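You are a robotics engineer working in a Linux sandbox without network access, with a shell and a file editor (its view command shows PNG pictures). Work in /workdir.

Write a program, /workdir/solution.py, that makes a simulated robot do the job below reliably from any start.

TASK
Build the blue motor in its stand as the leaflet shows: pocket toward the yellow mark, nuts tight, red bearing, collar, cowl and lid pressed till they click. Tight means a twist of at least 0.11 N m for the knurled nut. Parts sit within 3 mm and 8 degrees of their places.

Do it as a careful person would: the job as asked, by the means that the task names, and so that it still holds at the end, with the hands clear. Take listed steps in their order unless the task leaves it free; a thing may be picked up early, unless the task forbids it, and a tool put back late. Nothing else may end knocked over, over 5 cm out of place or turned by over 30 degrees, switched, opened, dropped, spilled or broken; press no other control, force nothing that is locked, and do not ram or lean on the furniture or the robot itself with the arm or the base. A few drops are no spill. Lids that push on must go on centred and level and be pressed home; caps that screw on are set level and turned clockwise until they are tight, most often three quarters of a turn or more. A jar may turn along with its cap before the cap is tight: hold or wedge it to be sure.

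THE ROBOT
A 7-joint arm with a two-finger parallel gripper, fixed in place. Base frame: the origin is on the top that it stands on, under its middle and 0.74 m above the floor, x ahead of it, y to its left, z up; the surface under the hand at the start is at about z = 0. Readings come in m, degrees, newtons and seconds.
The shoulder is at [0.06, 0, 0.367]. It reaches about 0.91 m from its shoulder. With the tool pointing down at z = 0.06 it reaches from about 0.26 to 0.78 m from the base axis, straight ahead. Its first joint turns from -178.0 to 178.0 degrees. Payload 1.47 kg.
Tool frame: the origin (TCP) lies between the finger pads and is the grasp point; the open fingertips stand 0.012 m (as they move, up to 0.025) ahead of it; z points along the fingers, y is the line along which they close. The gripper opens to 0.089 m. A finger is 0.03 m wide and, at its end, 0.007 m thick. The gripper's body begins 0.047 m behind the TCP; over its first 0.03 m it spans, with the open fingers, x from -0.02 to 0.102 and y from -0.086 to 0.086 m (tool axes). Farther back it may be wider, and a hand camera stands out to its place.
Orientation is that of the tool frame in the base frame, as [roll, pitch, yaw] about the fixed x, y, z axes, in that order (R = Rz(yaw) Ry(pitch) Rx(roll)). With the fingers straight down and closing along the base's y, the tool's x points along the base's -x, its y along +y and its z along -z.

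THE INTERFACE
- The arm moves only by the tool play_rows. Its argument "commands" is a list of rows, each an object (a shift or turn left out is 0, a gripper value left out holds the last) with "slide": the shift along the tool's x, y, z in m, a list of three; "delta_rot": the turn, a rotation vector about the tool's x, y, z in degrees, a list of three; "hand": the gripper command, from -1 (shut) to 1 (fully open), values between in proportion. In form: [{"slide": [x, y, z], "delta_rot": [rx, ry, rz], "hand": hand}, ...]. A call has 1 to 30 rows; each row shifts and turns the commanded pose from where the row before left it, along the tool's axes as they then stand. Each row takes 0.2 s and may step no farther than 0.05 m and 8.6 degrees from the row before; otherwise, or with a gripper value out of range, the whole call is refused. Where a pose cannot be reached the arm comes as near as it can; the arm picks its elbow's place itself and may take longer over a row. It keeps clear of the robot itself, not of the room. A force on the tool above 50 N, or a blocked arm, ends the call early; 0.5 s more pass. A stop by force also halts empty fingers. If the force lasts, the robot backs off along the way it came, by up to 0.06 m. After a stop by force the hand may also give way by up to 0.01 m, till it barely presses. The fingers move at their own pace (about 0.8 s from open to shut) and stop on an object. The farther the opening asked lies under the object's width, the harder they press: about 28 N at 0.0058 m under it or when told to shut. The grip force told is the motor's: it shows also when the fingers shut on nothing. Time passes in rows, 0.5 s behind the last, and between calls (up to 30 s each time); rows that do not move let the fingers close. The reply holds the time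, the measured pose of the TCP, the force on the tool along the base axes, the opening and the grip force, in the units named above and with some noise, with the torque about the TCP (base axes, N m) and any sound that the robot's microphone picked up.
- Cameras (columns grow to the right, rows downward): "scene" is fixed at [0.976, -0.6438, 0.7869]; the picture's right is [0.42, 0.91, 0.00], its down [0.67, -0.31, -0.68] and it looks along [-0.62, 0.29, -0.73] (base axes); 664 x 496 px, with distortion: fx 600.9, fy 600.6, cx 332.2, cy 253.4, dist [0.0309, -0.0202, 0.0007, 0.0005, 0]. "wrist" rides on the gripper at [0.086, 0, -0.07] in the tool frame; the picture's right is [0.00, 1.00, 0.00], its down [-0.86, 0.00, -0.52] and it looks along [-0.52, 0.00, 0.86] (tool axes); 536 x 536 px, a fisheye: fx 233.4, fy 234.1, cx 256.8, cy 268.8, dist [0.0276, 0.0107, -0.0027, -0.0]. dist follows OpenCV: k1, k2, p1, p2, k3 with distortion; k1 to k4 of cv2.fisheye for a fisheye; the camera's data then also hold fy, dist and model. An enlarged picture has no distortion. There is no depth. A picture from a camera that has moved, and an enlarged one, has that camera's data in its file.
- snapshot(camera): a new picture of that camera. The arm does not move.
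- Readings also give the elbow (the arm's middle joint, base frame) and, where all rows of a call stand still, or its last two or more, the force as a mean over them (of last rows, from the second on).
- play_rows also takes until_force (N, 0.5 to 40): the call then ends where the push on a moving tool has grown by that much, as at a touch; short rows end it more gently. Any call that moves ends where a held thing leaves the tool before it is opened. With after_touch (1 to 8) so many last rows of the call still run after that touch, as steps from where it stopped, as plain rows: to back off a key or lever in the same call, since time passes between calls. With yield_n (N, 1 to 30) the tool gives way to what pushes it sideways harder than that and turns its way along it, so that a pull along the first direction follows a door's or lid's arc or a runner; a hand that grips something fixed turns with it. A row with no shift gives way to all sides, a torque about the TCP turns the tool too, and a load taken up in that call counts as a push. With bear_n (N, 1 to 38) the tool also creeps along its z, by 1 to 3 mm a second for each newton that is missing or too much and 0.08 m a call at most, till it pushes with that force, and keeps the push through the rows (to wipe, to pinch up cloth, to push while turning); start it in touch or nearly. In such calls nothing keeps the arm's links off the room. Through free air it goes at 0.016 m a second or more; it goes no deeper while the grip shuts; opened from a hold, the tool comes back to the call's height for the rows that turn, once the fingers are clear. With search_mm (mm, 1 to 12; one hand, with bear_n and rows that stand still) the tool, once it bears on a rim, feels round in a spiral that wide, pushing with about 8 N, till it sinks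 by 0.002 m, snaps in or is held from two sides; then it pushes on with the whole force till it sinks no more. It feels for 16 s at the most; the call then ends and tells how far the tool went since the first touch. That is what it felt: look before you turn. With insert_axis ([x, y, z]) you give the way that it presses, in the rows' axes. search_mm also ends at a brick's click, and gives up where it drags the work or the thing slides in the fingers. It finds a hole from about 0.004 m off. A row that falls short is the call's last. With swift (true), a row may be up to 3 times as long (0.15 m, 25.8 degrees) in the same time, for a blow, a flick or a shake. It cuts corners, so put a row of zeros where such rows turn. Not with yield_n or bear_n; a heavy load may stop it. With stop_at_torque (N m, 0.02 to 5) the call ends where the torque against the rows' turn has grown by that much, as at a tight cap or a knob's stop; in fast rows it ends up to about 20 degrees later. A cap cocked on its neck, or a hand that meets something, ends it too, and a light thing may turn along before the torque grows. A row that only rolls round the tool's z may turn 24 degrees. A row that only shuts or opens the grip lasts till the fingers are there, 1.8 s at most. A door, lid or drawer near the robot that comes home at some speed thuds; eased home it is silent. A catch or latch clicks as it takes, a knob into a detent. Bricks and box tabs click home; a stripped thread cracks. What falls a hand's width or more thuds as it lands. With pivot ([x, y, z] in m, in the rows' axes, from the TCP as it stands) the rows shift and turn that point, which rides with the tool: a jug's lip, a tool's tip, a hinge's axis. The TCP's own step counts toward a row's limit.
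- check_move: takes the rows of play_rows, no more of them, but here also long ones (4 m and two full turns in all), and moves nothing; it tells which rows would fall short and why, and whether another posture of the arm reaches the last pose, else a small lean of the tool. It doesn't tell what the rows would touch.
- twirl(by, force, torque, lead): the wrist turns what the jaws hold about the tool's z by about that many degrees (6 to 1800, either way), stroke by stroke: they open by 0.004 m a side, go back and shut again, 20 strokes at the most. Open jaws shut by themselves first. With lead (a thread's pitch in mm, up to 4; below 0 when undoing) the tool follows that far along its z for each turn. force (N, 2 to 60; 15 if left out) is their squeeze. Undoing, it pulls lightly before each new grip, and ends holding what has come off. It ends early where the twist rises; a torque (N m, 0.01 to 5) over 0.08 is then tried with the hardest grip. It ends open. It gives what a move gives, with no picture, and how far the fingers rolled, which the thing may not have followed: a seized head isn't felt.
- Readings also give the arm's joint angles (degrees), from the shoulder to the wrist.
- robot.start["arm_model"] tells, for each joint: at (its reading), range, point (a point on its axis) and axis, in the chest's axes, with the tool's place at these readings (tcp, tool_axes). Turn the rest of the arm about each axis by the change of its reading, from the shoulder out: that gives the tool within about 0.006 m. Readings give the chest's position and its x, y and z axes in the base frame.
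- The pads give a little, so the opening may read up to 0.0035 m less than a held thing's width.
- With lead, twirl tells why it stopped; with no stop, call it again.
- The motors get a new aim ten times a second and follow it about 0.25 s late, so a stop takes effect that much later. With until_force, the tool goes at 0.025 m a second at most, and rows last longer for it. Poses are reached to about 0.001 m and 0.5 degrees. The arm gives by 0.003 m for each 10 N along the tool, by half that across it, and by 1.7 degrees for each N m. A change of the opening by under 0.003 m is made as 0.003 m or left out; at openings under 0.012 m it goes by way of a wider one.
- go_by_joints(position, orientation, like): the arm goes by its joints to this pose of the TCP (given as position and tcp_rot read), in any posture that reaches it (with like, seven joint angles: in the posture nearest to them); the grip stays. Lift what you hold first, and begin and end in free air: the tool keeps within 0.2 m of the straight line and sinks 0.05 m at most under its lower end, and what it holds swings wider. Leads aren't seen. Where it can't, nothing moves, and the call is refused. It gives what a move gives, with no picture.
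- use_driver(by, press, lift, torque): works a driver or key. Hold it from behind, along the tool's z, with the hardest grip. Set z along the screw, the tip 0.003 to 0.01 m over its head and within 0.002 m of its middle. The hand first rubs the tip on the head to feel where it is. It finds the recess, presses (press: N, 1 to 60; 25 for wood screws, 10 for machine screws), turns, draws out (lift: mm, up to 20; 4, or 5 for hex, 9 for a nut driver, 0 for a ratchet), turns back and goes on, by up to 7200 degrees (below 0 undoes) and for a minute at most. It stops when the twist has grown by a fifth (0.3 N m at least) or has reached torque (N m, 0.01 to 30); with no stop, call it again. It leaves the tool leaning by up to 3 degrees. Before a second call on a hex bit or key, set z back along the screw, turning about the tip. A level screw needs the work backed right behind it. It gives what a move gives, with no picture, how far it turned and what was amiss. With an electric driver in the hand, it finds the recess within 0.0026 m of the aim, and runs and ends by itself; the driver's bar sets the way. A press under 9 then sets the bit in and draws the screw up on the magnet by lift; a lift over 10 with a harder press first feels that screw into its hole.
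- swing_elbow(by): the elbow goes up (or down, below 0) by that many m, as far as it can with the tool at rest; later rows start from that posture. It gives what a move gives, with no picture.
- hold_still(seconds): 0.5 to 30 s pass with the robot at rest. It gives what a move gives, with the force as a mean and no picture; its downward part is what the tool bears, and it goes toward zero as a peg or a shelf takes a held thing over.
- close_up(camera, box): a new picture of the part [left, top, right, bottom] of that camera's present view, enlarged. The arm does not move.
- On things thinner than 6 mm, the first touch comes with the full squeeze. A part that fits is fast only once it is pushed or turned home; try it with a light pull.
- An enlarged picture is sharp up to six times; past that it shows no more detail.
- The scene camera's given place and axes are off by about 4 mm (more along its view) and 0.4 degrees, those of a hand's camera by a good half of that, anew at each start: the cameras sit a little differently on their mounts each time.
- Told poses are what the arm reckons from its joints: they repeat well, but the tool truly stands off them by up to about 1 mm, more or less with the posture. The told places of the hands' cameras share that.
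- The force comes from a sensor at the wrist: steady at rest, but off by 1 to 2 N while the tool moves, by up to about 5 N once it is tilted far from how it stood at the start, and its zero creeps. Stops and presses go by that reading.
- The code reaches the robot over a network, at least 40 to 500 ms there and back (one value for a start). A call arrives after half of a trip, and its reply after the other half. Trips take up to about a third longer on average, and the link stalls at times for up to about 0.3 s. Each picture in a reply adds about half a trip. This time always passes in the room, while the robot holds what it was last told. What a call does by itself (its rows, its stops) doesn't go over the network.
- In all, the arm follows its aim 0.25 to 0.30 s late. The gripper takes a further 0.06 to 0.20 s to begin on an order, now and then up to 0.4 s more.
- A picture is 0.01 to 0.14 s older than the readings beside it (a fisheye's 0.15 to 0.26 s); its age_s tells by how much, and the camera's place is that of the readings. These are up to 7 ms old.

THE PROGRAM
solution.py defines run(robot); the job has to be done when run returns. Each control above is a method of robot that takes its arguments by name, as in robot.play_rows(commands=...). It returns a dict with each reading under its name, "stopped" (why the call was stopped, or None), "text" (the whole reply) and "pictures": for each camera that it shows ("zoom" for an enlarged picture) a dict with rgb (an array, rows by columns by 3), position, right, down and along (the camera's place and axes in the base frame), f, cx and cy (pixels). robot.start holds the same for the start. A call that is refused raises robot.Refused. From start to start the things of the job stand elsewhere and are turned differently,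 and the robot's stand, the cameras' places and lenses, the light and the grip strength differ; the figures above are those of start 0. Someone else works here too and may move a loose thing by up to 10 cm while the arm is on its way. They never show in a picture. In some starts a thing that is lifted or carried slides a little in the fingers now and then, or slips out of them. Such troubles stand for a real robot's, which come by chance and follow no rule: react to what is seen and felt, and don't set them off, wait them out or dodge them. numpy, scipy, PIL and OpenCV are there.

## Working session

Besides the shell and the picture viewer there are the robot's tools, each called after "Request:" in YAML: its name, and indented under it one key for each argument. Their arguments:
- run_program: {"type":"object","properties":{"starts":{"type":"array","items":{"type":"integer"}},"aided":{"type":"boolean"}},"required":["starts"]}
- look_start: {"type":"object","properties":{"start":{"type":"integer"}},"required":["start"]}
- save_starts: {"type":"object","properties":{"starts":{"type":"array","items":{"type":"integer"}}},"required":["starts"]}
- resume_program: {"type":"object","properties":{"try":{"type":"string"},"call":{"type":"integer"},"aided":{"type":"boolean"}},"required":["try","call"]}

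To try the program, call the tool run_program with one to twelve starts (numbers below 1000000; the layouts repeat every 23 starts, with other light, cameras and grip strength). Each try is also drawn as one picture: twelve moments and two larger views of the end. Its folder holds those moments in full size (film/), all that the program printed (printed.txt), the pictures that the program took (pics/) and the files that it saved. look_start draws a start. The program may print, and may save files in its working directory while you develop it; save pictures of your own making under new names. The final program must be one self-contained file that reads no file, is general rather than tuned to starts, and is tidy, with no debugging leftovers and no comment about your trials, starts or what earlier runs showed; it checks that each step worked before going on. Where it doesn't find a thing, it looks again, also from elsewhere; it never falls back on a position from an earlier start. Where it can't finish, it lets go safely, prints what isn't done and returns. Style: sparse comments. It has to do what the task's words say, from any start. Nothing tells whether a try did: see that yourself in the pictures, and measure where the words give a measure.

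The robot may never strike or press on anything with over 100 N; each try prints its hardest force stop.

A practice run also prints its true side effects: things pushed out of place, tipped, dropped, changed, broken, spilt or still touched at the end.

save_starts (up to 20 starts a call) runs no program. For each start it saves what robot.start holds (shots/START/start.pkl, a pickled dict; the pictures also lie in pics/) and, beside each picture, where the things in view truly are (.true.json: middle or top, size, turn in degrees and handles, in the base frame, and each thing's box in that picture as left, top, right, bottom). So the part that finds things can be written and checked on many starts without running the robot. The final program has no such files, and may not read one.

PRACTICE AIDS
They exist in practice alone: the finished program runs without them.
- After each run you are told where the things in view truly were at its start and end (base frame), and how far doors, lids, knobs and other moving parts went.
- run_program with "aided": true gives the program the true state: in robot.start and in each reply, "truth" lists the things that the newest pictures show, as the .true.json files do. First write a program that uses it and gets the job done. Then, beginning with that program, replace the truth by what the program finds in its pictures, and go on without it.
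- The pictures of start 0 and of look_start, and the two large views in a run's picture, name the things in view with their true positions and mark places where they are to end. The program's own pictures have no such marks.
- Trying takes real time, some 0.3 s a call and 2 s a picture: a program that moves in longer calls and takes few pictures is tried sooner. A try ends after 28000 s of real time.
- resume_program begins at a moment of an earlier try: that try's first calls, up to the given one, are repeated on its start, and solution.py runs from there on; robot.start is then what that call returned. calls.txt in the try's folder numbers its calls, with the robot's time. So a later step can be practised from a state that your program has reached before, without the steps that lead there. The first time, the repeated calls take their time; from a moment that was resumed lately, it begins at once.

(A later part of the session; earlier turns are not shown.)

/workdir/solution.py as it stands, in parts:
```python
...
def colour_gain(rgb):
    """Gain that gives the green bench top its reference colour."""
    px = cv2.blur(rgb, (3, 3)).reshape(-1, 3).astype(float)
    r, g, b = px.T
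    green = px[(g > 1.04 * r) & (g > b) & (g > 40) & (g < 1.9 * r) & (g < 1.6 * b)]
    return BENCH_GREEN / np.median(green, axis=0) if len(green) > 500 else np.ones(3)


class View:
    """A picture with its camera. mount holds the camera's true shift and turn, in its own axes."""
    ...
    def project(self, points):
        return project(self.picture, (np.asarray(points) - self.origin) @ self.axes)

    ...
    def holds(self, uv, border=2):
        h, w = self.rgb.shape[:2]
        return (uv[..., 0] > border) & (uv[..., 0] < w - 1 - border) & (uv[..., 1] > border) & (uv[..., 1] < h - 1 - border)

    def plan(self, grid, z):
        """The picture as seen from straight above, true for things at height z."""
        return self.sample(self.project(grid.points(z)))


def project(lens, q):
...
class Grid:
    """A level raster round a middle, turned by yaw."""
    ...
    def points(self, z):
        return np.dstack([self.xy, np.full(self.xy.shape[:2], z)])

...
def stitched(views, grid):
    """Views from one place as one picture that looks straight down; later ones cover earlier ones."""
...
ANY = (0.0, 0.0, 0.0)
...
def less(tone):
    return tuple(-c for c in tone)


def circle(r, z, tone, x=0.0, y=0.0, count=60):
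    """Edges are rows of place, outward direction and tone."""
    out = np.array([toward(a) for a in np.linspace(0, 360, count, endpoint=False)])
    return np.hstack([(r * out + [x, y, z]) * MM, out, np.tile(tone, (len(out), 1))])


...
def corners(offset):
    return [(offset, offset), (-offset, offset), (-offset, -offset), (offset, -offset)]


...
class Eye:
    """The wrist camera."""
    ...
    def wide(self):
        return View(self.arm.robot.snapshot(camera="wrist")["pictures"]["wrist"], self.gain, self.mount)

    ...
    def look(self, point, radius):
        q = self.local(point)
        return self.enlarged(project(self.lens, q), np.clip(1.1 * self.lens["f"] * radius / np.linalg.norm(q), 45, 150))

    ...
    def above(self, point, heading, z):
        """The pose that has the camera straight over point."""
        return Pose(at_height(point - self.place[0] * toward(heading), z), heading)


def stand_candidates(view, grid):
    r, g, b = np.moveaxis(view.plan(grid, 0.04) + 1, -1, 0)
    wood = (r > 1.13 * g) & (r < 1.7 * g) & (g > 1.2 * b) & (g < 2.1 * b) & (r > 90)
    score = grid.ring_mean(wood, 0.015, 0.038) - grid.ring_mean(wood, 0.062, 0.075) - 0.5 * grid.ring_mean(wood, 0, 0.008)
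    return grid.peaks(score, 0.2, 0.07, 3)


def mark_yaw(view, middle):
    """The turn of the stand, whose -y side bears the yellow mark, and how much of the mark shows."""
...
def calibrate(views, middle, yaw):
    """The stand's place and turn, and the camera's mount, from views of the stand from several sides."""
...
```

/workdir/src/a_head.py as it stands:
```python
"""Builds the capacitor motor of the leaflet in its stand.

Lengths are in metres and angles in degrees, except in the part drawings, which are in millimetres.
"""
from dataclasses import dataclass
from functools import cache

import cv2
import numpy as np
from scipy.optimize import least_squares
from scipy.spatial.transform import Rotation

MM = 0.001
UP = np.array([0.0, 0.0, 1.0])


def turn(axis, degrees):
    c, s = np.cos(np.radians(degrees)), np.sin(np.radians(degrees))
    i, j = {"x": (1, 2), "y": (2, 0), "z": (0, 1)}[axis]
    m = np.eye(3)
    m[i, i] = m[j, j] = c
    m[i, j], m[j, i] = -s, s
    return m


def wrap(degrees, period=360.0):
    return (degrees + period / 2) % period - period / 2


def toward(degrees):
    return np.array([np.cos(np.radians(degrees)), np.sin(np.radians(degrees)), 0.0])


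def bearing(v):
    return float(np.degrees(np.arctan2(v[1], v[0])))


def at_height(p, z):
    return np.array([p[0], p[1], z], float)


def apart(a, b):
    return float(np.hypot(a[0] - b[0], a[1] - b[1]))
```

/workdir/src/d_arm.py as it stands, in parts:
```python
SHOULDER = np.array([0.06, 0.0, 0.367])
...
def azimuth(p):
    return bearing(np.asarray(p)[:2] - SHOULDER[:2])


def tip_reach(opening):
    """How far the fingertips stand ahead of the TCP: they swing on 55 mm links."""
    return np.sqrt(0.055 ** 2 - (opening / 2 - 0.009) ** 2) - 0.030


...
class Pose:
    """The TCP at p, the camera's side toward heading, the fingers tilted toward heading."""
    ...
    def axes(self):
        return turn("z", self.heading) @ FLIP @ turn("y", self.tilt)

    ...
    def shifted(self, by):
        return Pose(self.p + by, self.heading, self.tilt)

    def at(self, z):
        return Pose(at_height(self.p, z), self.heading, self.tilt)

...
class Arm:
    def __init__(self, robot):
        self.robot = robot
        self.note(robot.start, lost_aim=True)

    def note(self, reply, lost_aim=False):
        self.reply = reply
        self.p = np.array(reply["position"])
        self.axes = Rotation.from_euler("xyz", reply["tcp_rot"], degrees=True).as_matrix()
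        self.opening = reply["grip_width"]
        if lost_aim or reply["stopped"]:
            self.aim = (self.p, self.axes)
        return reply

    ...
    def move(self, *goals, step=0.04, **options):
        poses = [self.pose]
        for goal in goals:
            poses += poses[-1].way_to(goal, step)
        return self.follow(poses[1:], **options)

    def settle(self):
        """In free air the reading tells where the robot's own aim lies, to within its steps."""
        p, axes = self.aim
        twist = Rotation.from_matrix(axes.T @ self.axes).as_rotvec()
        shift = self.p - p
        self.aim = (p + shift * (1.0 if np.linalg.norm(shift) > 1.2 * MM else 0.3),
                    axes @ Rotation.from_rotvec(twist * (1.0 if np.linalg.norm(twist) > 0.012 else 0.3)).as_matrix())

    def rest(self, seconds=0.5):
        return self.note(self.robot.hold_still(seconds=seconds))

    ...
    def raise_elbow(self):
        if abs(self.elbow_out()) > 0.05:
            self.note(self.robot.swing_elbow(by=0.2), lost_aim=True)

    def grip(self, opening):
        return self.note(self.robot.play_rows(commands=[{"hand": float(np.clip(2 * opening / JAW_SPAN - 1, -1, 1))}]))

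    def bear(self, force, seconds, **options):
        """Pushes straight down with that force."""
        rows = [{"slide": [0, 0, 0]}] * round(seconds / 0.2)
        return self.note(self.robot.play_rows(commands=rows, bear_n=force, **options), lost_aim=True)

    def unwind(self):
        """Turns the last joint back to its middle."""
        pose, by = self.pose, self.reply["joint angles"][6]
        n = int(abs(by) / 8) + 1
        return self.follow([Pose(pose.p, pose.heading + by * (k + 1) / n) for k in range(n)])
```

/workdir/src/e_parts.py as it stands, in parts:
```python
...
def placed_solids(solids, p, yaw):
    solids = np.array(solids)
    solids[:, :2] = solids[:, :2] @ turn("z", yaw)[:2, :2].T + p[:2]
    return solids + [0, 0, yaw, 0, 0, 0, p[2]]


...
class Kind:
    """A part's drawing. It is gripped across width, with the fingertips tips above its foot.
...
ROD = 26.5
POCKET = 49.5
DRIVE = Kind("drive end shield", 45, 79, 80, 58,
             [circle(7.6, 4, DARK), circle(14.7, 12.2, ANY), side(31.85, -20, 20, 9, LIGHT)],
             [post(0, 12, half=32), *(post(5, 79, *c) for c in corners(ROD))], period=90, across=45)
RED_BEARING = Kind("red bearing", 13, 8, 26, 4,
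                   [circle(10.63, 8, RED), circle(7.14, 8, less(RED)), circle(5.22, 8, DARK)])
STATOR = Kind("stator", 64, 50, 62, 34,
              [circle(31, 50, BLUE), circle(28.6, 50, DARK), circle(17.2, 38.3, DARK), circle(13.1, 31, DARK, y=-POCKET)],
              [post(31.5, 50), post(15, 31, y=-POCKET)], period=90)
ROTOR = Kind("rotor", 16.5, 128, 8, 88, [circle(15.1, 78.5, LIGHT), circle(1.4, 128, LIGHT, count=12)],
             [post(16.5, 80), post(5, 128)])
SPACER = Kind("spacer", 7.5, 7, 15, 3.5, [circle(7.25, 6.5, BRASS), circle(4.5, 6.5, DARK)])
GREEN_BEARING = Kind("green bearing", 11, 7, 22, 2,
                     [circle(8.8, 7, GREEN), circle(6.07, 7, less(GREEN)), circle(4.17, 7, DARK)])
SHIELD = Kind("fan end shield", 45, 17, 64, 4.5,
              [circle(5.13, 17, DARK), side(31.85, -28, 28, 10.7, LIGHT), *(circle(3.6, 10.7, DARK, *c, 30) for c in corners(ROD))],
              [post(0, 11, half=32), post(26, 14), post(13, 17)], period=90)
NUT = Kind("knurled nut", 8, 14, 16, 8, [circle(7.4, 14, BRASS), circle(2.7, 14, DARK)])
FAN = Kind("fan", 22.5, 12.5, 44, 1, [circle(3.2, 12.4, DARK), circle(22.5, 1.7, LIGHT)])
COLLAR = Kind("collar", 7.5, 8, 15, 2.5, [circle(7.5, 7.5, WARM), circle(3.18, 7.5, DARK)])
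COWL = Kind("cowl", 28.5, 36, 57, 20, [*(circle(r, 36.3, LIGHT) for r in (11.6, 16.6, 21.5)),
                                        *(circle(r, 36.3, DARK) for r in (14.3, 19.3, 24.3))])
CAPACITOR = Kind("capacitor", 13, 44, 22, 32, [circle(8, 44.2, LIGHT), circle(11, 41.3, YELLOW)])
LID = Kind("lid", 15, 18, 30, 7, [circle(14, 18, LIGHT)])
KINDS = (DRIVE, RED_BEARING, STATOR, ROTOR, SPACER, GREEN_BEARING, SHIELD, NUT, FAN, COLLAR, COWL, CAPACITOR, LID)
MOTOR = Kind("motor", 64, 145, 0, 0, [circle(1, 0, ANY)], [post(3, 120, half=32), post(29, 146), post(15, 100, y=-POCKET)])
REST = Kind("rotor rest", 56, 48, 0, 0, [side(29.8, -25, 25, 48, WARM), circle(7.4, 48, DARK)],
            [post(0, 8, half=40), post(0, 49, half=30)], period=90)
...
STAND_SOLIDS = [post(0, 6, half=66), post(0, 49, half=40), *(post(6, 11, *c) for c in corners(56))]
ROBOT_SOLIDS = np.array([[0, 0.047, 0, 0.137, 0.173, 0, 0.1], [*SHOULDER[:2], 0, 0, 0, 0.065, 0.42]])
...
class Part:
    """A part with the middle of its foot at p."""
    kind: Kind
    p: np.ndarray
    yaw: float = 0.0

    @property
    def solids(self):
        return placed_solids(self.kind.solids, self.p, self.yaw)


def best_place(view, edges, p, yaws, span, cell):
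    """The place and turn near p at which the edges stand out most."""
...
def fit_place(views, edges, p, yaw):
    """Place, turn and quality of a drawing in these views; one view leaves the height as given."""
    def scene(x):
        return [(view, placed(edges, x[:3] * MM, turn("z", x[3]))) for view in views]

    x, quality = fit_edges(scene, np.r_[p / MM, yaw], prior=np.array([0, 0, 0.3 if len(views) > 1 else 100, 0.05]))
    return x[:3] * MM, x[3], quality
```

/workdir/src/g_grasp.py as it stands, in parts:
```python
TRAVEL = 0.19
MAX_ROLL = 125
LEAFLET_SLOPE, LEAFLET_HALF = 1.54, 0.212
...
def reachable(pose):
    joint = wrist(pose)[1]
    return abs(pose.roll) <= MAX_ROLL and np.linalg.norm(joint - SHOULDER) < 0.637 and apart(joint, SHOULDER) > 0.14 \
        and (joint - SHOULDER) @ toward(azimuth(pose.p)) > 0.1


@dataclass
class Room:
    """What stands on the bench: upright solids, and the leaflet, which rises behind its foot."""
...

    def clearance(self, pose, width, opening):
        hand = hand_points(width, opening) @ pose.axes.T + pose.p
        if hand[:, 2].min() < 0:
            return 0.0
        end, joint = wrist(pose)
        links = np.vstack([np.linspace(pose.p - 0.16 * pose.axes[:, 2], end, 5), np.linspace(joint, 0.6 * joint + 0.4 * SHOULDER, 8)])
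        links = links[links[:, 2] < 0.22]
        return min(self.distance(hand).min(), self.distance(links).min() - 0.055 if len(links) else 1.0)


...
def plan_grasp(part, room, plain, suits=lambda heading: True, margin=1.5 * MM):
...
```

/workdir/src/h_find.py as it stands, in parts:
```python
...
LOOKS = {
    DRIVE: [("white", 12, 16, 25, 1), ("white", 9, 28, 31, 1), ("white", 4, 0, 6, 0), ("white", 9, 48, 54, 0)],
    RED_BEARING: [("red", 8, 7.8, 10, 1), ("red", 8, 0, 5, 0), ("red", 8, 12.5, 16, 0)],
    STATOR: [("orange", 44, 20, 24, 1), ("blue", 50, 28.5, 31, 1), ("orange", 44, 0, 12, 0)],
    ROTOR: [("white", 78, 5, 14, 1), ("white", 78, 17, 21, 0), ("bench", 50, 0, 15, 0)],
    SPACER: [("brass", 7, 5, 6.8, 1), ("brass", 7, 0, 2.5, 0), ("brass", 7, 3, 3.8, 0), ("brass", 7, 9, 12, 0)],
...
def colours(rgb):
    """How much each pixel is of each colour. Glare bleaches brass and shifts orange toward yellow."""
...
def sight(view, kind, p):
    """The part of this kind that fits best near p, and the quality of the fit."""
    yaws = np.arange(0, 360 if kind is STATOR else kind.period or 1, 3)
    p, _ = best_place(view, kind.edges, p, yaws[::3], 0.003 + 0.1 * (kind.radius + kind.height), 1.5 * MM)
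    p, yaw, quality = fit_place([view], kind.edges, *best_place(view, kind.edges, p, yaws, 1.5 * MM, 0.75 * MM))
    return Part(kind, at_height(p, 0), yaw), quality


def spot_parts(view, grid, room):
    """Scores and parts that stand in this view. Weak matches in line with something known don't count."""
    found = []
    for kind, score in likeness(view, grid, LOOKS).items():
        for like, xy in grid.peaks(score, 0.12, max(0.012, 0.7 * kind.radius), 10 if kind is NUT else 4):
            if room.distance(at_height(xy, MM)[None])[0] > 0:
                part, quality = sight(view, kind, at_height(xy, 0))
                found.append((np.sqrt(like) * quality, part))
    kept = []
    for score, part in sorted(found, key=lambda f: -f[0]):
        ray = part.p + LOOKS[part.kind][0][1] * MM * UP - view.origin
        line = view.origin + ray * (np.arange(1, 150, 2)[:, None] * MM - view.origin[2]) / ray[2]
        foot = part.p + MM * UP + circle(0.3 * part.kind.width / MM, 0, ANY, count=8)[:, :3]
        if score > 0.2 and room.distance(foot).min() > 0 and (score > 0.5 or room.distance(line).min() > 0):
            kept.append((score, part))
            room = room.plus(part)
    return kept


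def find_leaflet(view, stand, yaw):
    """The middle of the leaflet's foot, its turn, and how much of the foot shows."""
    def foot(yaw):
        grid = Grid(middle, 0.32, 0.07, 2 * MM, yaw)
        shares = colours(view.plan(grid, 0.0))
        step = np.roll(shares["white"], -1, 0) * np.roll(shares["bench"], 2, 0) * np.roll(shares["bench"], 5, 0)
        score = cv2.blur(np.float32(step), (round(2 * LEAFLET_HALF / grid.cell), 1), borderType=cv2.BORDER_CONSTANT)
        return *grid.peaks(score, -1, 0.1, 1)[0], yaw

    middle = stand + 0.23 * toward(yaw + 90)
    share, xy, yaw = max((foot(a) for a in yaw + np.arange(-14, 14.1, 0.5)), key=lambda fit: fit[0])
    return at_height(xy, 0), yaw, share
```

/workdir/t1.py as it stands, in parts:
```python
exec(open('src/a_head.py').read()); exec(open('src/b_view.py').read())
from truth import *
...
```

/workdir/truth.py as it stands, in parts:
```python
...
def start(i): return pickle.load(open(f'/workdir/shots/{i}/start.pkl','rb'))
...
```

View /workdir/v/a.png

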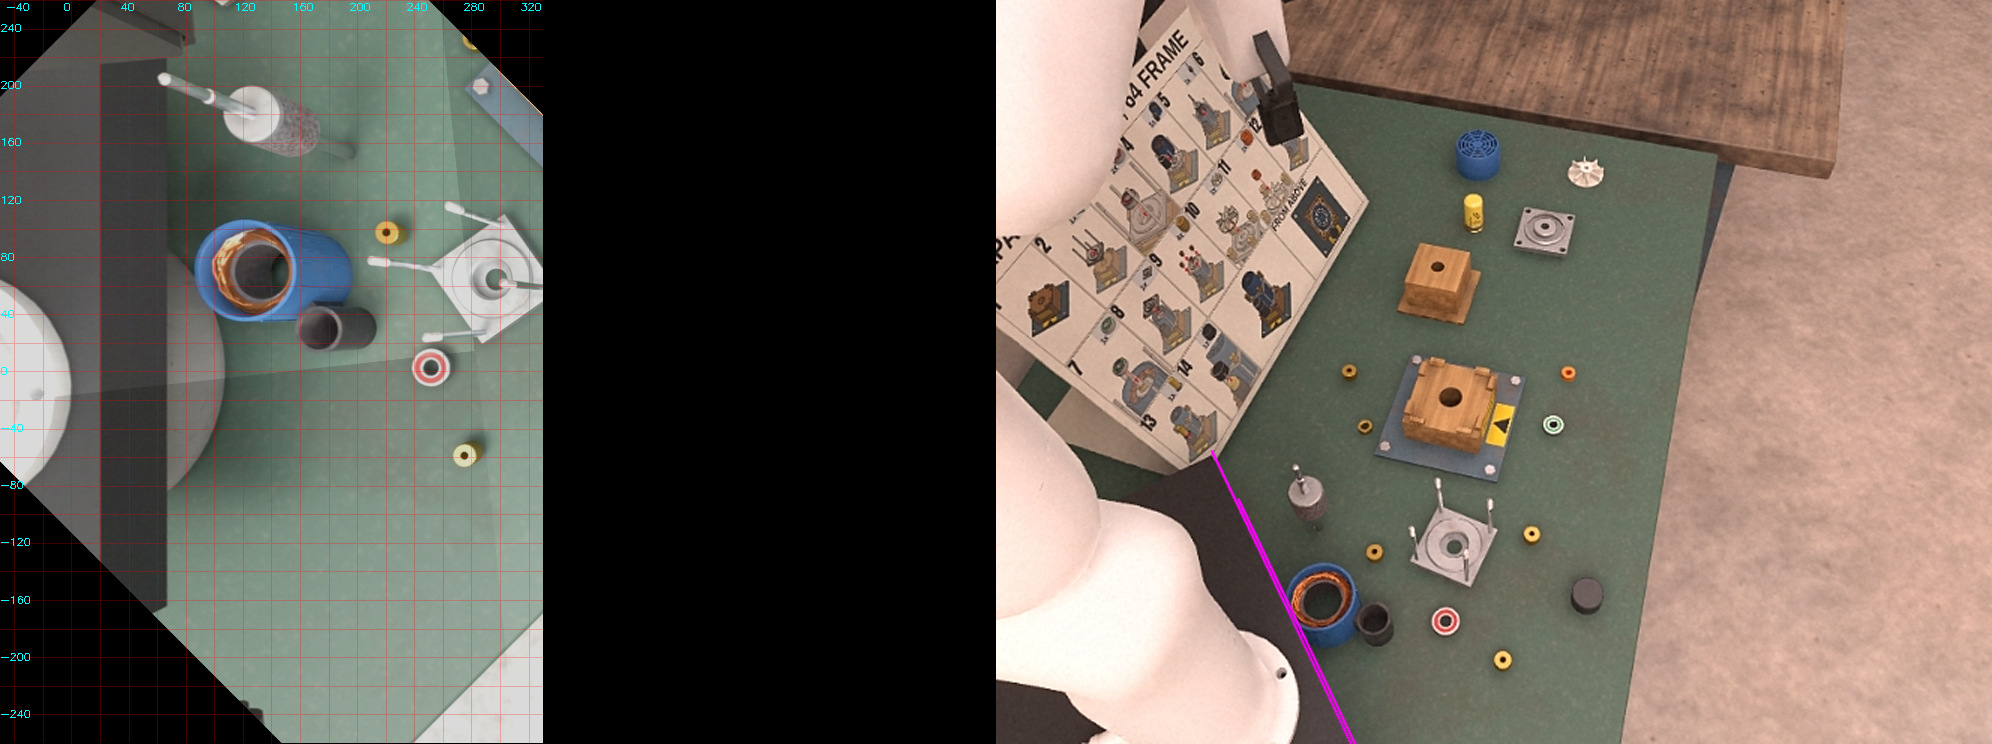

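```bash
cd /workdir && python3 - <<'E'
s=open('src/h_find.py').read()
s=s.replace('''def spot_parts(view, grid, room):
    """Scores and parts that stand in this view. Weak matches in line with something known don't count."""''','''def spot_parts(view, grid, room, motor):
    """Scores and parts that stand in this view. A weak match in line with a better one, or the motor, doesn't count."""''')
a=s.index('    kept = []'); b=s.index('def find_leaflet')
s=s[:a]+'''    kept, solids = [], motor.solids
    for score, part in sorted(found, key=lambda f: -f[0]):
        ray = part.p + LOOKS[part.kind][0][1] * MM * UP - view.origin
        line = view.origin + ray * (np.arange(1, 150, 2)[:, None] * MM - view.origin[2]) / ray[2]
        foot = part.p + MM * UP + circle(0.3 * part.kind.width / MM, 0, ANY, count=8)[:, :3]
        if score > 0.3 and min(room.distance(foot).min(), solid_distance(solids, foot).min()) > 0 \\
                and (score > 0.5 or solid_distance(solids, line).min() > 0):
            kept.append((score, part))
            solids = np.vstack([solids, part.solids])
    return kept


'''+s[b:]
open('src/h_find.py','w').write(s)
s=open('src/g_grasp.py').read()
a=s.index('@dataclass\nclass Room'); b=s.index('    def clearance')
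s=s[:a]+'''def solid_distance(solids, points):
    reach = np.hypot(solids[:, 3], solids[:, 4]) + solids[:, 5] + 0.08
    low, high = solids[:, :2] - reach[:, None], solids[:, :2] + reach[:, None]
    s = solids[((high > points[:, :2].min(0)) & (low < points[:, :2].max(0))).all(1)]
    dx, dy = points[:, None, 0] - s[:, 0], points[:, None, 1] - s[:, 1]
    cos, sin = np.cos(np.radians(s[:, 2])), np.sin(np.radians(s[:, 2]))
    aside = np.hypot(np.maximum(np.abs(dx * cos + dy * sin) - s[:, 3], 0), np.maximum(np.abs(dy * cos - dx * sin) - s[:, 4], 0))
    return np.hypot(np.maximum(aside - s[:, 5], 0), np.maximum(points[:, None, 2] - s[:, 6], 0)).min(1, initial=0.08)


@dataclass
class Room:
    """What stands on the bench: upright solids, and the leaflet, which rises behind its foot."""
    solids: np.ndarray
    leaflet: np.ndarray
    leaflet_yaw: float

    def plus(self, parts):
        return Room(np.vstack([self.solids, *(part.solids for part in parts)]), self.leaflet, self.leaflet_yaw)

    def distance(self, points):
        x, y, z = ((points - self.leaflet) @ turn("z", self.leaflet_yaw)).T
        leaflet = np.maximum((z - LEAFLET_SLOPE * y) / np.hypot(1, LEAFLET_SLOPE), np.abs(x) - LEAFLET_HALF - 0.005)
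        return np.minimum(solid_distance(self.solids, points), leaflet)

'''+s[b:]
open('src/g_grasp.py','w').write(s)

s=open('src/d_arm.py').read()
s=s.replace('''        self.robot = robot
        self.note(robot.start''','''        self.robot = robot
        self.clicks = 0
        self.note(robot.start''')
s=s.replace('''        self.opening = reply["grip_width"]
''','''        self.opening = reply["grip_width"]
        self.clicks += bool(re.search("heard:.*(snap|click)", reply["text"]))
''')
s=s.replace('''    def settle(self):''','''    @property
    def tips(self):
        return self.p + tip_reach(self.opening) * self.axes[:, 2]

    def settle(self):''')
s=s.replace('''    def unwind(self):''','''    def twirl(self, **options):
        return self.note(self.robot.twirl(**options), lost_aim=True)

    def unwind(self):''')
open('src/d_arm.py','w').write(s)
s=open('src/a_head.py').read()
s=s.replace('from dataclasses','import re\nfrom dataclasses')
open('src/a_head.py','w').write(s)
E
cat > src/i_bench.py <<'E'
class Trouble(Exception):
    pass


@dataclass
class Held:
    """A part in the hand: its foot in the tool frame, and its turn against the hand's heading."""
    kind: Kind
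    foot: np.ndarray
    yaw: float
    grasp: Grasp
    opening: float


class Bench:
    """Knows what stands where, and picks up and sets down loose parts."""

    def __init__(self, robot):
        self.arm = Arm(robot)
        self.eye = Eye(self.arm)
        self.loose, self.built = [], []
        self.held = None

    def room(self, without=None):
        return self.fixed.plus(part for part in self.loose + self.built if part is not without)

    def wanted(self, kind):
        return (4 if kind is NUT else 1) - sum(part.kind is kind for part in self.built) - bool(self.held and self.held.kind is kind)

    def go(self, *poses, **options):
        if not self.arm.move(*poses, **options):
            raise Trouble(f"the arm was stopped: {self.arm.reply['stopped']}")
        self.arm.settle()

    def travel(self, goal):
        """Up, across and down to goal."""
        arm = self.arm
        z = TRAVEL + (max(0.0, -(arm.axes @ self.held.foot)[2] - 0.03) if self.held else 0.0)
        self.go(arm.pose.at(max(z, arm.p[2])), goal.at(max(z, goal.p[2])))
        arm.raise_elbow()
        if goal.p[2] < z:
            self.go(goal)

    def align(self, goal):
        """Takes out what a long move has left over."""
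        for _ in range(3):
            if apart(self.arm.p, goal.p) > 0.6 * MM or abs(wrap(self.arm.pose.heading - goal.heading)) > 0.6:
                self.go(goal)

    def find_stand(self):
        arm, eye = self.arm, self.eye
        grid = Grid([0.45, 0], 0.5, 0.75, 2 * MM)
        found = [c for picture in arm.robot.start["pictures"].values()
                 for c in stand_candidates(View(picture, colour_gain(picture["rgb"])), grid)]
        guesses = [xy for _, xy in sorted(found, key=lambda c: -c[0]) if 0.25 < apart(xy, SHOULDER) < 0.7]
        for guess in guesses + [SHOULDER + 0.42 * toward(a) for a in (0, -35, 35)]:
            az = azimuth(guess)
            top = eye.above(at_height(SHOULDER + max(apart(guess, SHOULDER), 0.38) * toward(az), 0), az, 0.36)
            arm.raise_elbow()
            self.go(arm.pose.at(0.36), Pose(top.p, az + np.clip(arm.pose.roll, -120, 120)), top)
            arm.raise_elbow()
            arm.rest()
            eye.gain = colour_gain(eye.wide().picture["rgb"])
            view = eye.look(at_height(guess, 0.04), 0.18)
            for _, xy in stand_candidates(view, Grid(guess, 0.15, 0.15, MM)):
                yaw, share = mark_yaw(view, at_height(xy, 0))
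                if share > 0.25 and self.measure_stand(at_height(xy, 0), yaw):
                    return
        raise Trouble("the stand was not found")

    def measure_stand(self, middle, yaw):
        arm, eye, az = self.arm, self.eye, azimuth(middle)
        views = []
        for roll, over in ((-100, True), (-100, False), (0, False), (0, True), (100, True), (100, False)):
            self.go(eye.above(middle, az + roll, 0.175) if over else Pose(at_height(middle, 0.175), az + roll))
            arm.raise_elbow()
            arm.rest()
            views.append(eye.look(at_height(middle, 0.02), 0.08))
        self.stand, self.yaw, mount, quality = calibrate(views, middle, yaw)
        if quality > 0.5:
            eye.mount = mount
        return quality > 0.5

    def sweep(self, middle, half_x, half_y, roll=0):
        az = azimuth(middle)
        self.travel(Pose(at_height(SHOULDER + np.clip(apart(middle, SHOULDER) - 0.04, 0.33, 0.64) * toward(az), 0.33), az + roll))
        self.arm.rest()
        return self.eye.sweep(middle, half_x, half_y, self.yaw), Grid(middle, half_x + 0.04, half_y + 0.03, MM, self.yaw)

    def survey(self):
        sweeps = [self.sweep(self.stand + x * toward(self.yaw), 0.16, 0.235) for x in (-0.26, 0.02, 0.3)]
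        self.top = stitched([sweeps[k][0] for k in (0, 2, 1)], Grid(self.stand, 0.5, 0.32, MM, self.yaw))
        leaflet, yaw, share = find_leaflet(self.top, self.stand, self.yaw)
        if share < 0.4:
            raise Trouble("the leaflet was not found")
        self.fixed = Room(np.vstack([ROBOT_SOLIDS, placed_solids(STAND_SOLIDS, self.stand, self.yaw)]), leaflet, yaw)
        for sweep in sweeps:
            self.chart(*sweep)
        for kind in KINDS:
            self.search(kind, self.wanted(kind))

    def chart(self, view, grid):
        """Enters what a view shows. Of each kind, the surest sightings are kept, and old ones count for less."""
        for part in self.loose:
            if view.holds(view.project(part.p)) and np.linalg.norm(grid.xy - part.p[:2], axis=-1).min() < 0.002:
                part.sure *= 0.6
        for sure, part in spot_parts(view, grid, self.fixed, Part(MOTOR, self.stand, self.yaw)):
            part.sure = sure
            rivals = [old for old in self.loose if apart(old.p, part.p) < 0.4 * (old.kind.width + part.kind.width) + 0.002]
            same = [old for old in rivals if old.kind is part.kind and apart(old.p, part.p) < 0.004]
            if same:
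                same[0].sure = max(same[0].sure, sure)
            elif all(old.sure < sure for old in rivals) and self.wanted(part.kind):
                self.loose = [old for old in self.loose if old not in rivals] + [part]
        ranked = sorted(self.loose, key=lambda part: -part.sure)
        self.loose = [part for kind in LOOKS for part in [p for p in ranked if p.kind is kind][:self.wanted(kind)]]

    def known(self, kind):
        return [part for part in self.loose if part.kind is kind]

    def search(self, kind, count=1, near=None):
        """Looks over the bench, from ever new places, till that many of a kind are known."""
        spots = [(self.stand + turn("z", self.yaw) @ [x, y, 0], roll)
                 for xs, y, roll in (((-0.26, 0.02, 0.3), 0.1, 0), ((-0.26, 0.02, 0.3), -0.12, 0), ((-0.38, -0.12, 0.16, 0.4), 0.0, 70))
                 for x in xs]
        if near is not None:
            spots = [(near, 0), *sorted(spots, key=lambda spot: apart(spot[0], near) + spot[1])]
        for middle, roll in spots:
            if len(self.known(kind)) < count:
                self.chart(*self.sweep(middle, 0.14, 0.14, roll))

    def viewpoint(self, p):
        az, r = azimuth(p), apart(p, SHOULDER)
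        if r > 0.33:
            return Pose(at_height(SHOULDER + np.clip(r - 0.085, 0.3, 0.68) * toward(az), TRAVEL), az)
        aside = -60 if toward(az + 90) @ toward(self.yaw + 90) > 0 else 60
        return Pose(at_height(SHOULDER + 0.29 * toward(az), TRAVEL), az + aside)

    def look_at(self, part, spare=0.0):
        self.arm.rest()
        return self.eye.look(part.p + 0.6 * part.kind.height * UP, 1.2 * part.kind.radius + spare + 0.2 * part.kind.height)

    def measure(self, part):
        """Looks at a part and its neighbours from above and corrects its place; None if it is not there."""
        self.travel(self.viewpoint(part.p))
        view = self.look_at(part, 0.01)
        self.chart(self.eye.look(part.p, 0.125), Grid(part.p, 0.1, 0.1, MM))
        seen, quality = sight(view, part.kind, part.p)
        if quality > 0.35 and part in self.loose:
            part.p, part.yaw = seen.p, seen.yaw
            return view
        self.loose = [other for other in self.loose if other is not part]
        return None

    def lift(self, part, grasp, first_view):
        """Grips a part; False if it has moved or was missed."""
        arm, kind = self.arm, part.kind
        self.travel(grasp.pose.shifted((kind.height - kind.tips + 0.03) * UP))
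        arm.grip(grasp.opening)
        view = self.look_at(part)
        if fit_place([view], kind.edges, part.p, part.yaw)[2] < 0.25:
            return False
        p, yaw, _ = fit_place([first_view, view], kind.edges, part.p, part.yaw)
        pose = grasp.pose.shifted(at_height(p - part.p, 0))
        part.p = at_height(p, 0)
        self.align(pose.at(arm.p[2]))
        if not arm.move(pose, step=0.003, until_force=8):
            return False
        arm.grip(0)
        arm.rest()
        if abs(arm.opening - grasp.width) > 0.0045:
            arm.grip(grasp.opening)
            return False
        self.held = Held(kind, (part.p - arm.p) @ arm.axes * [1, 0, 1], part.yaw - arm.pose.heading, grasp, arm.opening)
        self.loose.remove(part)
        return True

    def holding_at(self, foot, heading):
        """The pose that brings the held part's foot to this place."""
        tilt = self.held.grasp.pose.tilt
        return Pose(foot - Pose(foot, heading, tilt).axes @ self.held.foot, heading, tilt)

    @property
    def foot(self):
        return self.arm.p + self.arm.axes @ self.held.foot

    def let_go(self, gap=0.008):
        arm, held = self.arm, self.held
        part = Part(held.kind, self.foot, arm.pose.heading + held.yaw)
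        arm.grip(held.opening + gap)
        self.held = None
        self.go(arm.pose.shifted((held.kind.height - held.kind.tips + 0.005) * UP), step=0.01)
        return part

    def bare(self, p, radius):
        return colours(self.top.plan(Grid(p, radius, radius, 2 * MM), 0.0))["white"].mean() < 0.03

    def free_spot(self, part, grasp):
        """A bare place near a part where this grasp can set it down and a plain one can take it up later."""
        kind = part.kind
        room = self.room(part).plus([Part(MOTOR, self.stand, self.yaw)])
        spots = Grid(self.stand, 0.3, 0.18, 0.015, self.yaw).points(0).reshape(-1, 3)
        radius = np.linalg.norm(spots[:, :2] - SHOULDER[:2], axis=1)
        gap = np.minimum(room.distance(spots + MM * UP) - kind.radius, 0.035)
        good = (radius > 0.3) & (radius < 0.64) & (gap > 0.015) & (np.linalg.norm(spots - self.stand, axis=1) > 0.12)
        spots, cost = spots[good], (np.linalg.norm(spots - part.p, axis=1) - 15 * gap)[good]
        for spot in spots[np.argsort(cost)][:100]:
            spin = azimuth(spot) - azimuth(part.p)
            pose = Pose(spot + turn("z", spin) @ (grasp.pose.p - part.p), grasp.pose.heading + spin, grasp.pose.tilt)
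            there = Part(kind, spot, part.yaw + spin)
            if self.bare(spot, kind.radius + 0.015) and reachable(pose) \
                    and self.room(part).clearance(pose, grasp.width, grasp.opening) > 0.008 \
                    and plan_grasp(there, room, True, self.suits(there), 0.008):
                return spot, pose.heading
        return None

    def suits(self, part):
        """The stator has to be held so that the last joint can turn its pocket to the mark."""
        return lambda heading: part.kind is not STATOR or abs(wrap(self.yaw + heading - part.yaw - azimuth(self.stand))) < MAX_ROLL

    def set_down(self, spot, heading):
        self.travel(self.holding_at(spot + 0.012 * UP, heading))
        self.arm.move(self.holding_at(spot - 0.001 * UP, heading), step=0.0012, until_force=3)
        part = self.let_go()
        part.p[2] = 0
        self.loose.append(part)

    def fetch(self, part, view):
        """Brings a part that is too far, too near or hemmed in to a free spot."""
        grasp = plan_grasp(part, self.room(part), False)
        spot = grasp and self.free_spot(part, grasp)
        if spot and self.lift(part, grasp, view):
            self.set_down(*spot)

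    def take(self, kind):
        last = None
        for _ in range(8):
            self.search(kind, near=last)
            if not self.known(kind):
                raise Trouble(f"the {kind.name} was not found")
            part = min(self.known(kind), key=lambda part: apart(part.p, self.stand))
            last, view = part.p, self.measure(part)
            if view is None:
                continue
            grasp = plan_grasp(part, self.room(part), True, self.suits(part))
            if grasp is None:
                self.fetch(part, view)
            elif self.lift(part, grasp, view):
                return
        raise Trouble(f"the {kind.name} could not be picked up")

    def gather(self):
        """Fetches early what the growing motor or the arm's reach would put out of a plain grasp."""
        for k, kind in enumerate(KINDS):
            for part in self.known(kind):
                later = [other for other in self.loose if other is not part and other.kind not in KINDS[:k]]
                room = self.fixed.plus(later + [Part(MOTOR, self.stand, self.yaw)] * (kind is not DRIVE))
                if not plan_grasp(part, room, True, self.suits(part), 0.003):
                    view = self.measure(part)
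                    if view is not None:
                        self.fetch(part, view)
E
cat > src/j_job.py <<'E'
@dataclass
class Seat:
    """Heights (mm) of a part's foot where it meets its place and where it comes to rest, and the push that gets it there.

    A part that clicks is then pressed, with the fingers gap apart, till they stand at the height home.
    """
    entry: float
    rest: float
    push: float = 5
    presses: tuple = ()
    home: float = 0.0
    gap: float = 0.0


SEATS = {DRIVE: Seat(49, 40, 8), RED_BEARING: Seat(52, 44, 5, (15, 20, 25, 30, 35), 52.3), STATOR: Seat(53, 49, 8),
         ROTOR: Seat(54, 10, 8), SPACER: Seat(138, 90), GREEN_BEARING: Seat(138, 97), SHIELD: Seat(124, 96, 8),
         NUT: Seat(119, 111.7, 4), FAN: Seat(138, 114.7), COLLAR: Seat(138, 127, 5, (15, 20, 25, 30, 35), 135.1, 0.0085),
         COWL: Seat(130, 107, 5, (15, 20, 25, 30, 35), 142.8), CAPACITOR: Seat(80, 53), LID: Seat(97, 83, 5, (8, 11, 14, 17, 20), 101.1)}
NUT_TOP, NUT_PITCH, NUT_TORQUE = 0.1212, 0.8, 0.15


class Job(Bench):
    def build(self):
        self.find_stand()
        self.axis, self.frame_yaw = self.stand, self.yaw
        self.survey()
        self.gather()
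        for kind in KINDS:
            while self.wanted(kind):
                self.fit_in(kind)

    def place_of(self, kind):
        if kind is NUT:
            x, y = corners(ROD * MM)[(0, 2, 1, 3)[sum(part.kind is NUT for part in self.built)]]
            return at_height(self.axis + turn("z", self.frame_yaw) @ [x, y, 0], SEATS[kind].rest * MM)
        return at_height(self.pocket if kind in (CAPACITOR, LID) else self.axis, SEATS[kind].rest * MM)

    def heading_for(self, kind):
        az = azimuth(self.stand)
        if kind in (CAPACITOR, LID):
            outward = wrap(self.yaw - 90 - az)
            return az + (outward if abs(outward) < 110 else wrap(outward, 180))
        if kind is STATOR:
            return self.yaw - self.held.yaw
        return az + wrap(self.frame_yaw - (self.held.yaw if kind.period else 0) - az, 90)

    def fit_in(self, kind):
        self.take(kind)
        place, heading, seat = self.place_of(kind), self.heading_for(kind), SEATS[kind]
        clicks = self.arm.clicks
        self.insert(place, heading, seat)
        if kind is NUT:
            self.screw_down(place, heading)
        else:
            self.let_go()
            if seat.presses:
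                self.press(place, heading, seat, clicks)
            if kind not in (COLLAR, LID):
                self.inspect(kind, place)
        self.built.append(Part(kind, place, self.frame_yaw))

    def insert(self, place, heading, seat):
        """Lowers the held part into its place, feeling for it where it stops short."""
        arm, kind = self.arm, self.held.kind
        lowest = max(seat.rest * MM, 0.0936 - kind.tips) if kind is SPACER else 0.049 if kind is RED_BEARING else seat.rest * MM
        self.travel(self.holding_at(at_height(place, 0.155), heading))
        self.in_hand()
        for _ in range(3):
            self.align(self.holding_at(at_height(place, self.foot[2]), heading))
            over = self.holding_at(at_height(place, (seat.entry + 3) * MM), heading)
            if arm.move(over, step=0.005, until_force=8):
                self.align(over)
            arm.bear(seat.push, 2 + (self.foot[2] - lowest) / 0.014, yield_n=3)
            if self.foot[2] > lowest + 0.003:
                arm.bear(8, 1, search_mm=3)
                arm.bear(seat.push, 1 + max(0.0, self.foot[2] - lowest) / 0.014, yield_n=3)
            if self.foot[2] < lowest + 0.003:
                return
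            self.go(arm.pose.at(over.p[2] + 0.005), step=0.005)
        raise Trouble(f"the {kind.name} does not go into its place")

    def in_hand(self):
        self.arm.rest()
        self.eye.look(self.foot + 0.6 * self.held.kind.height * UP, 1.2 * self.held.kind.radius)

    def touch(self, place, heading, height, gap=0.0):
        """Sets the fingertips down lightly on what stands at this place."""
        arm = self.arm
        arm.grip(gap)
        over = Pose(at_height(place, height + 0.007 + tip_reach(gap)), heading)
        self.travel(over.shifted(0.015 * UP))
        self.align(over.shifted(0.015 * UP))
        if arm.move(over, step=0.004, until_force=4):
            self.align(over)
        arm.bear(4, 2.4, yield_n=3)

    def press(self, place, heading, seat, clicks):
        arm = self.arm
        self.touch(place, heading, seat.home * MM + 0.002, seat.gap)
        for force in seat.presses:
            if arm.clicks == clicks:
                arm.bear(force, 2.4, yield_n=3)
        height = arm.tips[2]
        self.go(arm.pose.shifted(0.01 * UP), step=0.005)
        if arm.clicks == clicks and height > seat.home * MM + 0.0005:
            raise Trouble("it did not click")

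    def screw_down(self, place, heading):
        arm, tight = self.arm, 0
        for _ in range(9):
            stop = arm.twirl(by=1800, lead=NUT_PITCH, torque=NUT_TORQUE, force=15)["stopped"] or ""
            twist = re.search(r"([\d.]+) N m", stop)
            tight = tight + 1 if "rose to the torque" in stop or twist and float(twist[1]) > 0.125 else 0
            if tight == 2:
                break
        self.let_go()
        self.go(arm.pose.at(TRAVEL))
        arm.unwind()
        self.touch(place, heading, NUT_TOP)
        height = arm.tips[2]
        self.go(arm.pose.shifted(0.01 * UP), step=0.005)
        if tight < 2 or abs(height - NUT_TOP) > 0.0012:
            raise Trouble("a nut is not tight")

    def locate(self, kind, place):
        """Where a part truly sits near this place, from two views; None if it is not there."""
        az = azimuth(self.stand)
        yaws = (self.yaw if kind is STATOR else self.frame_yaw) + np.arange(-12, 13, 3) if kind.period else [0.0]
        top, fits = place + kind.edges[:, 2].mean() * UP, []
        for back in (0.0, 0.04):
            self.travel(self.eye.above(place - back * toward(az), az, max(0.175, top[2] + 0.06)))
            self.arm.rest()
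            view = self.eye.look(top, 1.2 * kind.radius + 0.005)
            p, yaw, quality = fit_place([view], kind.edges, *best_place(view, kind.edges, place, yaws, 5 * MM, 0.75 * MM))
            ray = p + top - place - view.origin
            fits.append((p, yaw, quality, ray / ray[2]))
        (p, yaw, quality, slope), (p2, _, quality2, slope2) = fits
        rise = (p2 - p) @ (slope - slope2) / np.sum((slope - slope2) ** 2)
        return Part(kind, p + rise * slope, yaw), min(quality, quality2)

    def inspect(self, kind, place):
        part, quality = self.locate(kind, place)
        if quality < 0.3 or abs(part.p[2] - place[2]) > 0.003:
            raise Trouble(f"the {kind.name} does not sit in its place")
        if kind is STATOR:
            self.pocket = part.p - POCKET * MM * toward(part.yaw + 90)
        if kind in (DRIVE, SHIELD):
            self.frame_yaw = part.yaw
        if kind is not CAPACITOR:
            self.axis = at_height(part.p, 0)


def run(robot):
    job = Job(robot)
    try:
        job.build()
    except Trouble as trouble:
        print("Not finished:", trouble)
E
python3 - <<'E'
s=open('/workdir/src/e_parts.py').read()
s=s.replace('''    yaw: float = 0.0

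    @property
    def solids''','''    yaw: float = 0.0
    sure: float = 1.0

    @property
    def solids''')
s=s.replace('REST = Kind("rotor rest", 56, 48, 0, 0,','REST = Kind("rotor rest", 56, 48, 80, 0,')
open('/workdir/src/e_parts.py','w').write(s)
E
cat > trace.py <<'E'


# ---- development tracing (not part of the final program)
import pickle,time,traceback
np.set_printoptions(precision=1,suppress=True,linewidth=200)
TR={'drive end shield':DRIVE,'blue motor stator':STATOR,'cage rotor':ROTOR,'bearing spacer':SPACER,'green sealed bearing':GREEN_BEARING,'fan end shield':SHIELD,'cooling fan':FAN,'little yellow capacitor':CAPACITOR,'red sealed bearing':RED_BEARING,'knurled nut':NUT,'fan collar':COLLAR,'blue fan cowl':COWL,'pocket lid':LID}
LOG=open('log.txt','w',buffering=1)
def log(*a): print(f'[{PX.n}]',*a,file=LOG)
class Proxy:
    def __init__(s,r): s.r=r; s.n=0; s.start=r.start; s.Refused=r.Refused; s.last=r.start; s.truth=[]
    def __getattr__(s,k):
        f=getattr(s.r,k)
        def g(**a):
            s.n+=1; s.last=r=f(**a)
            if r.get('truth') and k in('close_up','snapshot'): s.truth=r['truth']
            if k in('twirl',) or (r.get('stopped') or 'heard' in r['text']): log('   *',k,{x:y for x,y in a.items() if x!='commands'},extra(r))
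            return r
        return g
def extra(r):
    return ' | '.join(l for l in r['text'].split('\n') if not l.startswith(('time','position','tcp_rot','ft_force','moment','grip_','joint','elbow','chest','truth')))[:300]
def rel(p): return (np.array(p)-JOB.stand)@turn('z',JOB.yaw)*1000 if hasattr(JOB,'stand') else np.array(p)*1000
def tru(kind,p):
    T=[t for t in PX.truth if TR.get(t['name']) is kind]
    if not T: return ''
    t=min(T,key=lambda t:apart(t['centre'],p)); return f"TRUE {rel(t['centre'])} z{t['foot_top_z']} tilt{t['tilt']} yaw{t['yaw']}"
def hook(cls,name,after):
    f=getattr(cls,name)
    def g(s,*a,**k):
        r=f(s,*a,**k); after(s,r,*a,**k); return r
    setattr(cls,name,g)
def where(): return ('foot',rel(JOB.foot)) if JOB.held else ('tips',rel(JOB.arm.tips))
hook(Bench,'survey',lambda s,r:log('survey',s.stand*1000,'%.1f'%s.yaw,' '.join('%s:%.2f'%(p.kind.name[:5],p.sure) for p in s.loose)))
hook(Bench,'sweep',lambda s,r,m,*a:log('sweep',rel(m)))
hook(Bench,'measure',lambda s,r,p:r is None and log('measure MISS',p.kind.name,rel(p.p),tru(p.kind,p.p)))
hook(Bench,'lift',lambda s,r,p,g,v:log('lift',p.kind.name,r,rel(p.p),'plain' if g.plain else 'tilt %d'%g.pose.tilt,'roll %.0f w %.1f'%(g.pose.roll,s.arm.opening*1000),s.held and s.held.foot*1000,'' if r else tru(p.kind,p.p)))
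hook(Bench,'set_down',lambda s,r,*a:log('set_down',rel(s.loose[-1].p)))
hook(Arm,'bear',lambda s,r,f,t,**k:log('  bear',f,*k,*where(),'w %.1f'%(s.opening*1000),r.get('mean force','')))
hook(Job,'in_hand',lambda s,r:log('  in hand',rel(s.foot),'w %.1f'%(s.arm.opening*1000),'place',rel(s.place_of(s.held.kind)),tru(s.held.kind,s.foot)))
hook(Job,'locate',lambda s,r,k,p:log('  locate',k.name,rel(r[0].p),'yaw %.1f q %.2f'%(wrap(r[0].yaw-s.yaw),r[1]),tru(k,p)))
hook(Job,'fit_in',lambda s,r,k:log('DONE',k.name,'t %.0f'%s.arm.reply['time']))
_init=Job.__init__
def init(s,robot):
    global JOB
    JOB=s; _init(s,robot)
Job.__init__=init
_run=run
def run(robot):
    global PX
    PX=Proxy(robot); t=time.time(); c=time.process_time()
    try: _run(PX)
    except Exception: traceback.print_exc(file=LOG); print(traceback.format_exc()[-400:])
    print('built',len(JOB.built),'calls',PX.n,'real %.0f cpu %.0f'%(time.time()-t,time.process_time()-c))
E
cat > mk.sh <<'E'
#!/bin/bash
cd /workdir
python3 - "$@" <<'P'
import glob,sys
s='\n\n'.join(open(f).read() for f in sorted(glob.glob('src/[a-y]_*.py')))
for f in sys.argv[1:]: s+=open(f).read()
open('solution.py','w').write(s); compile(s,'s','exec')
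P
E
chmod +x mk.sh; ./mk.sh trace.py
```

```text
(no output)
```

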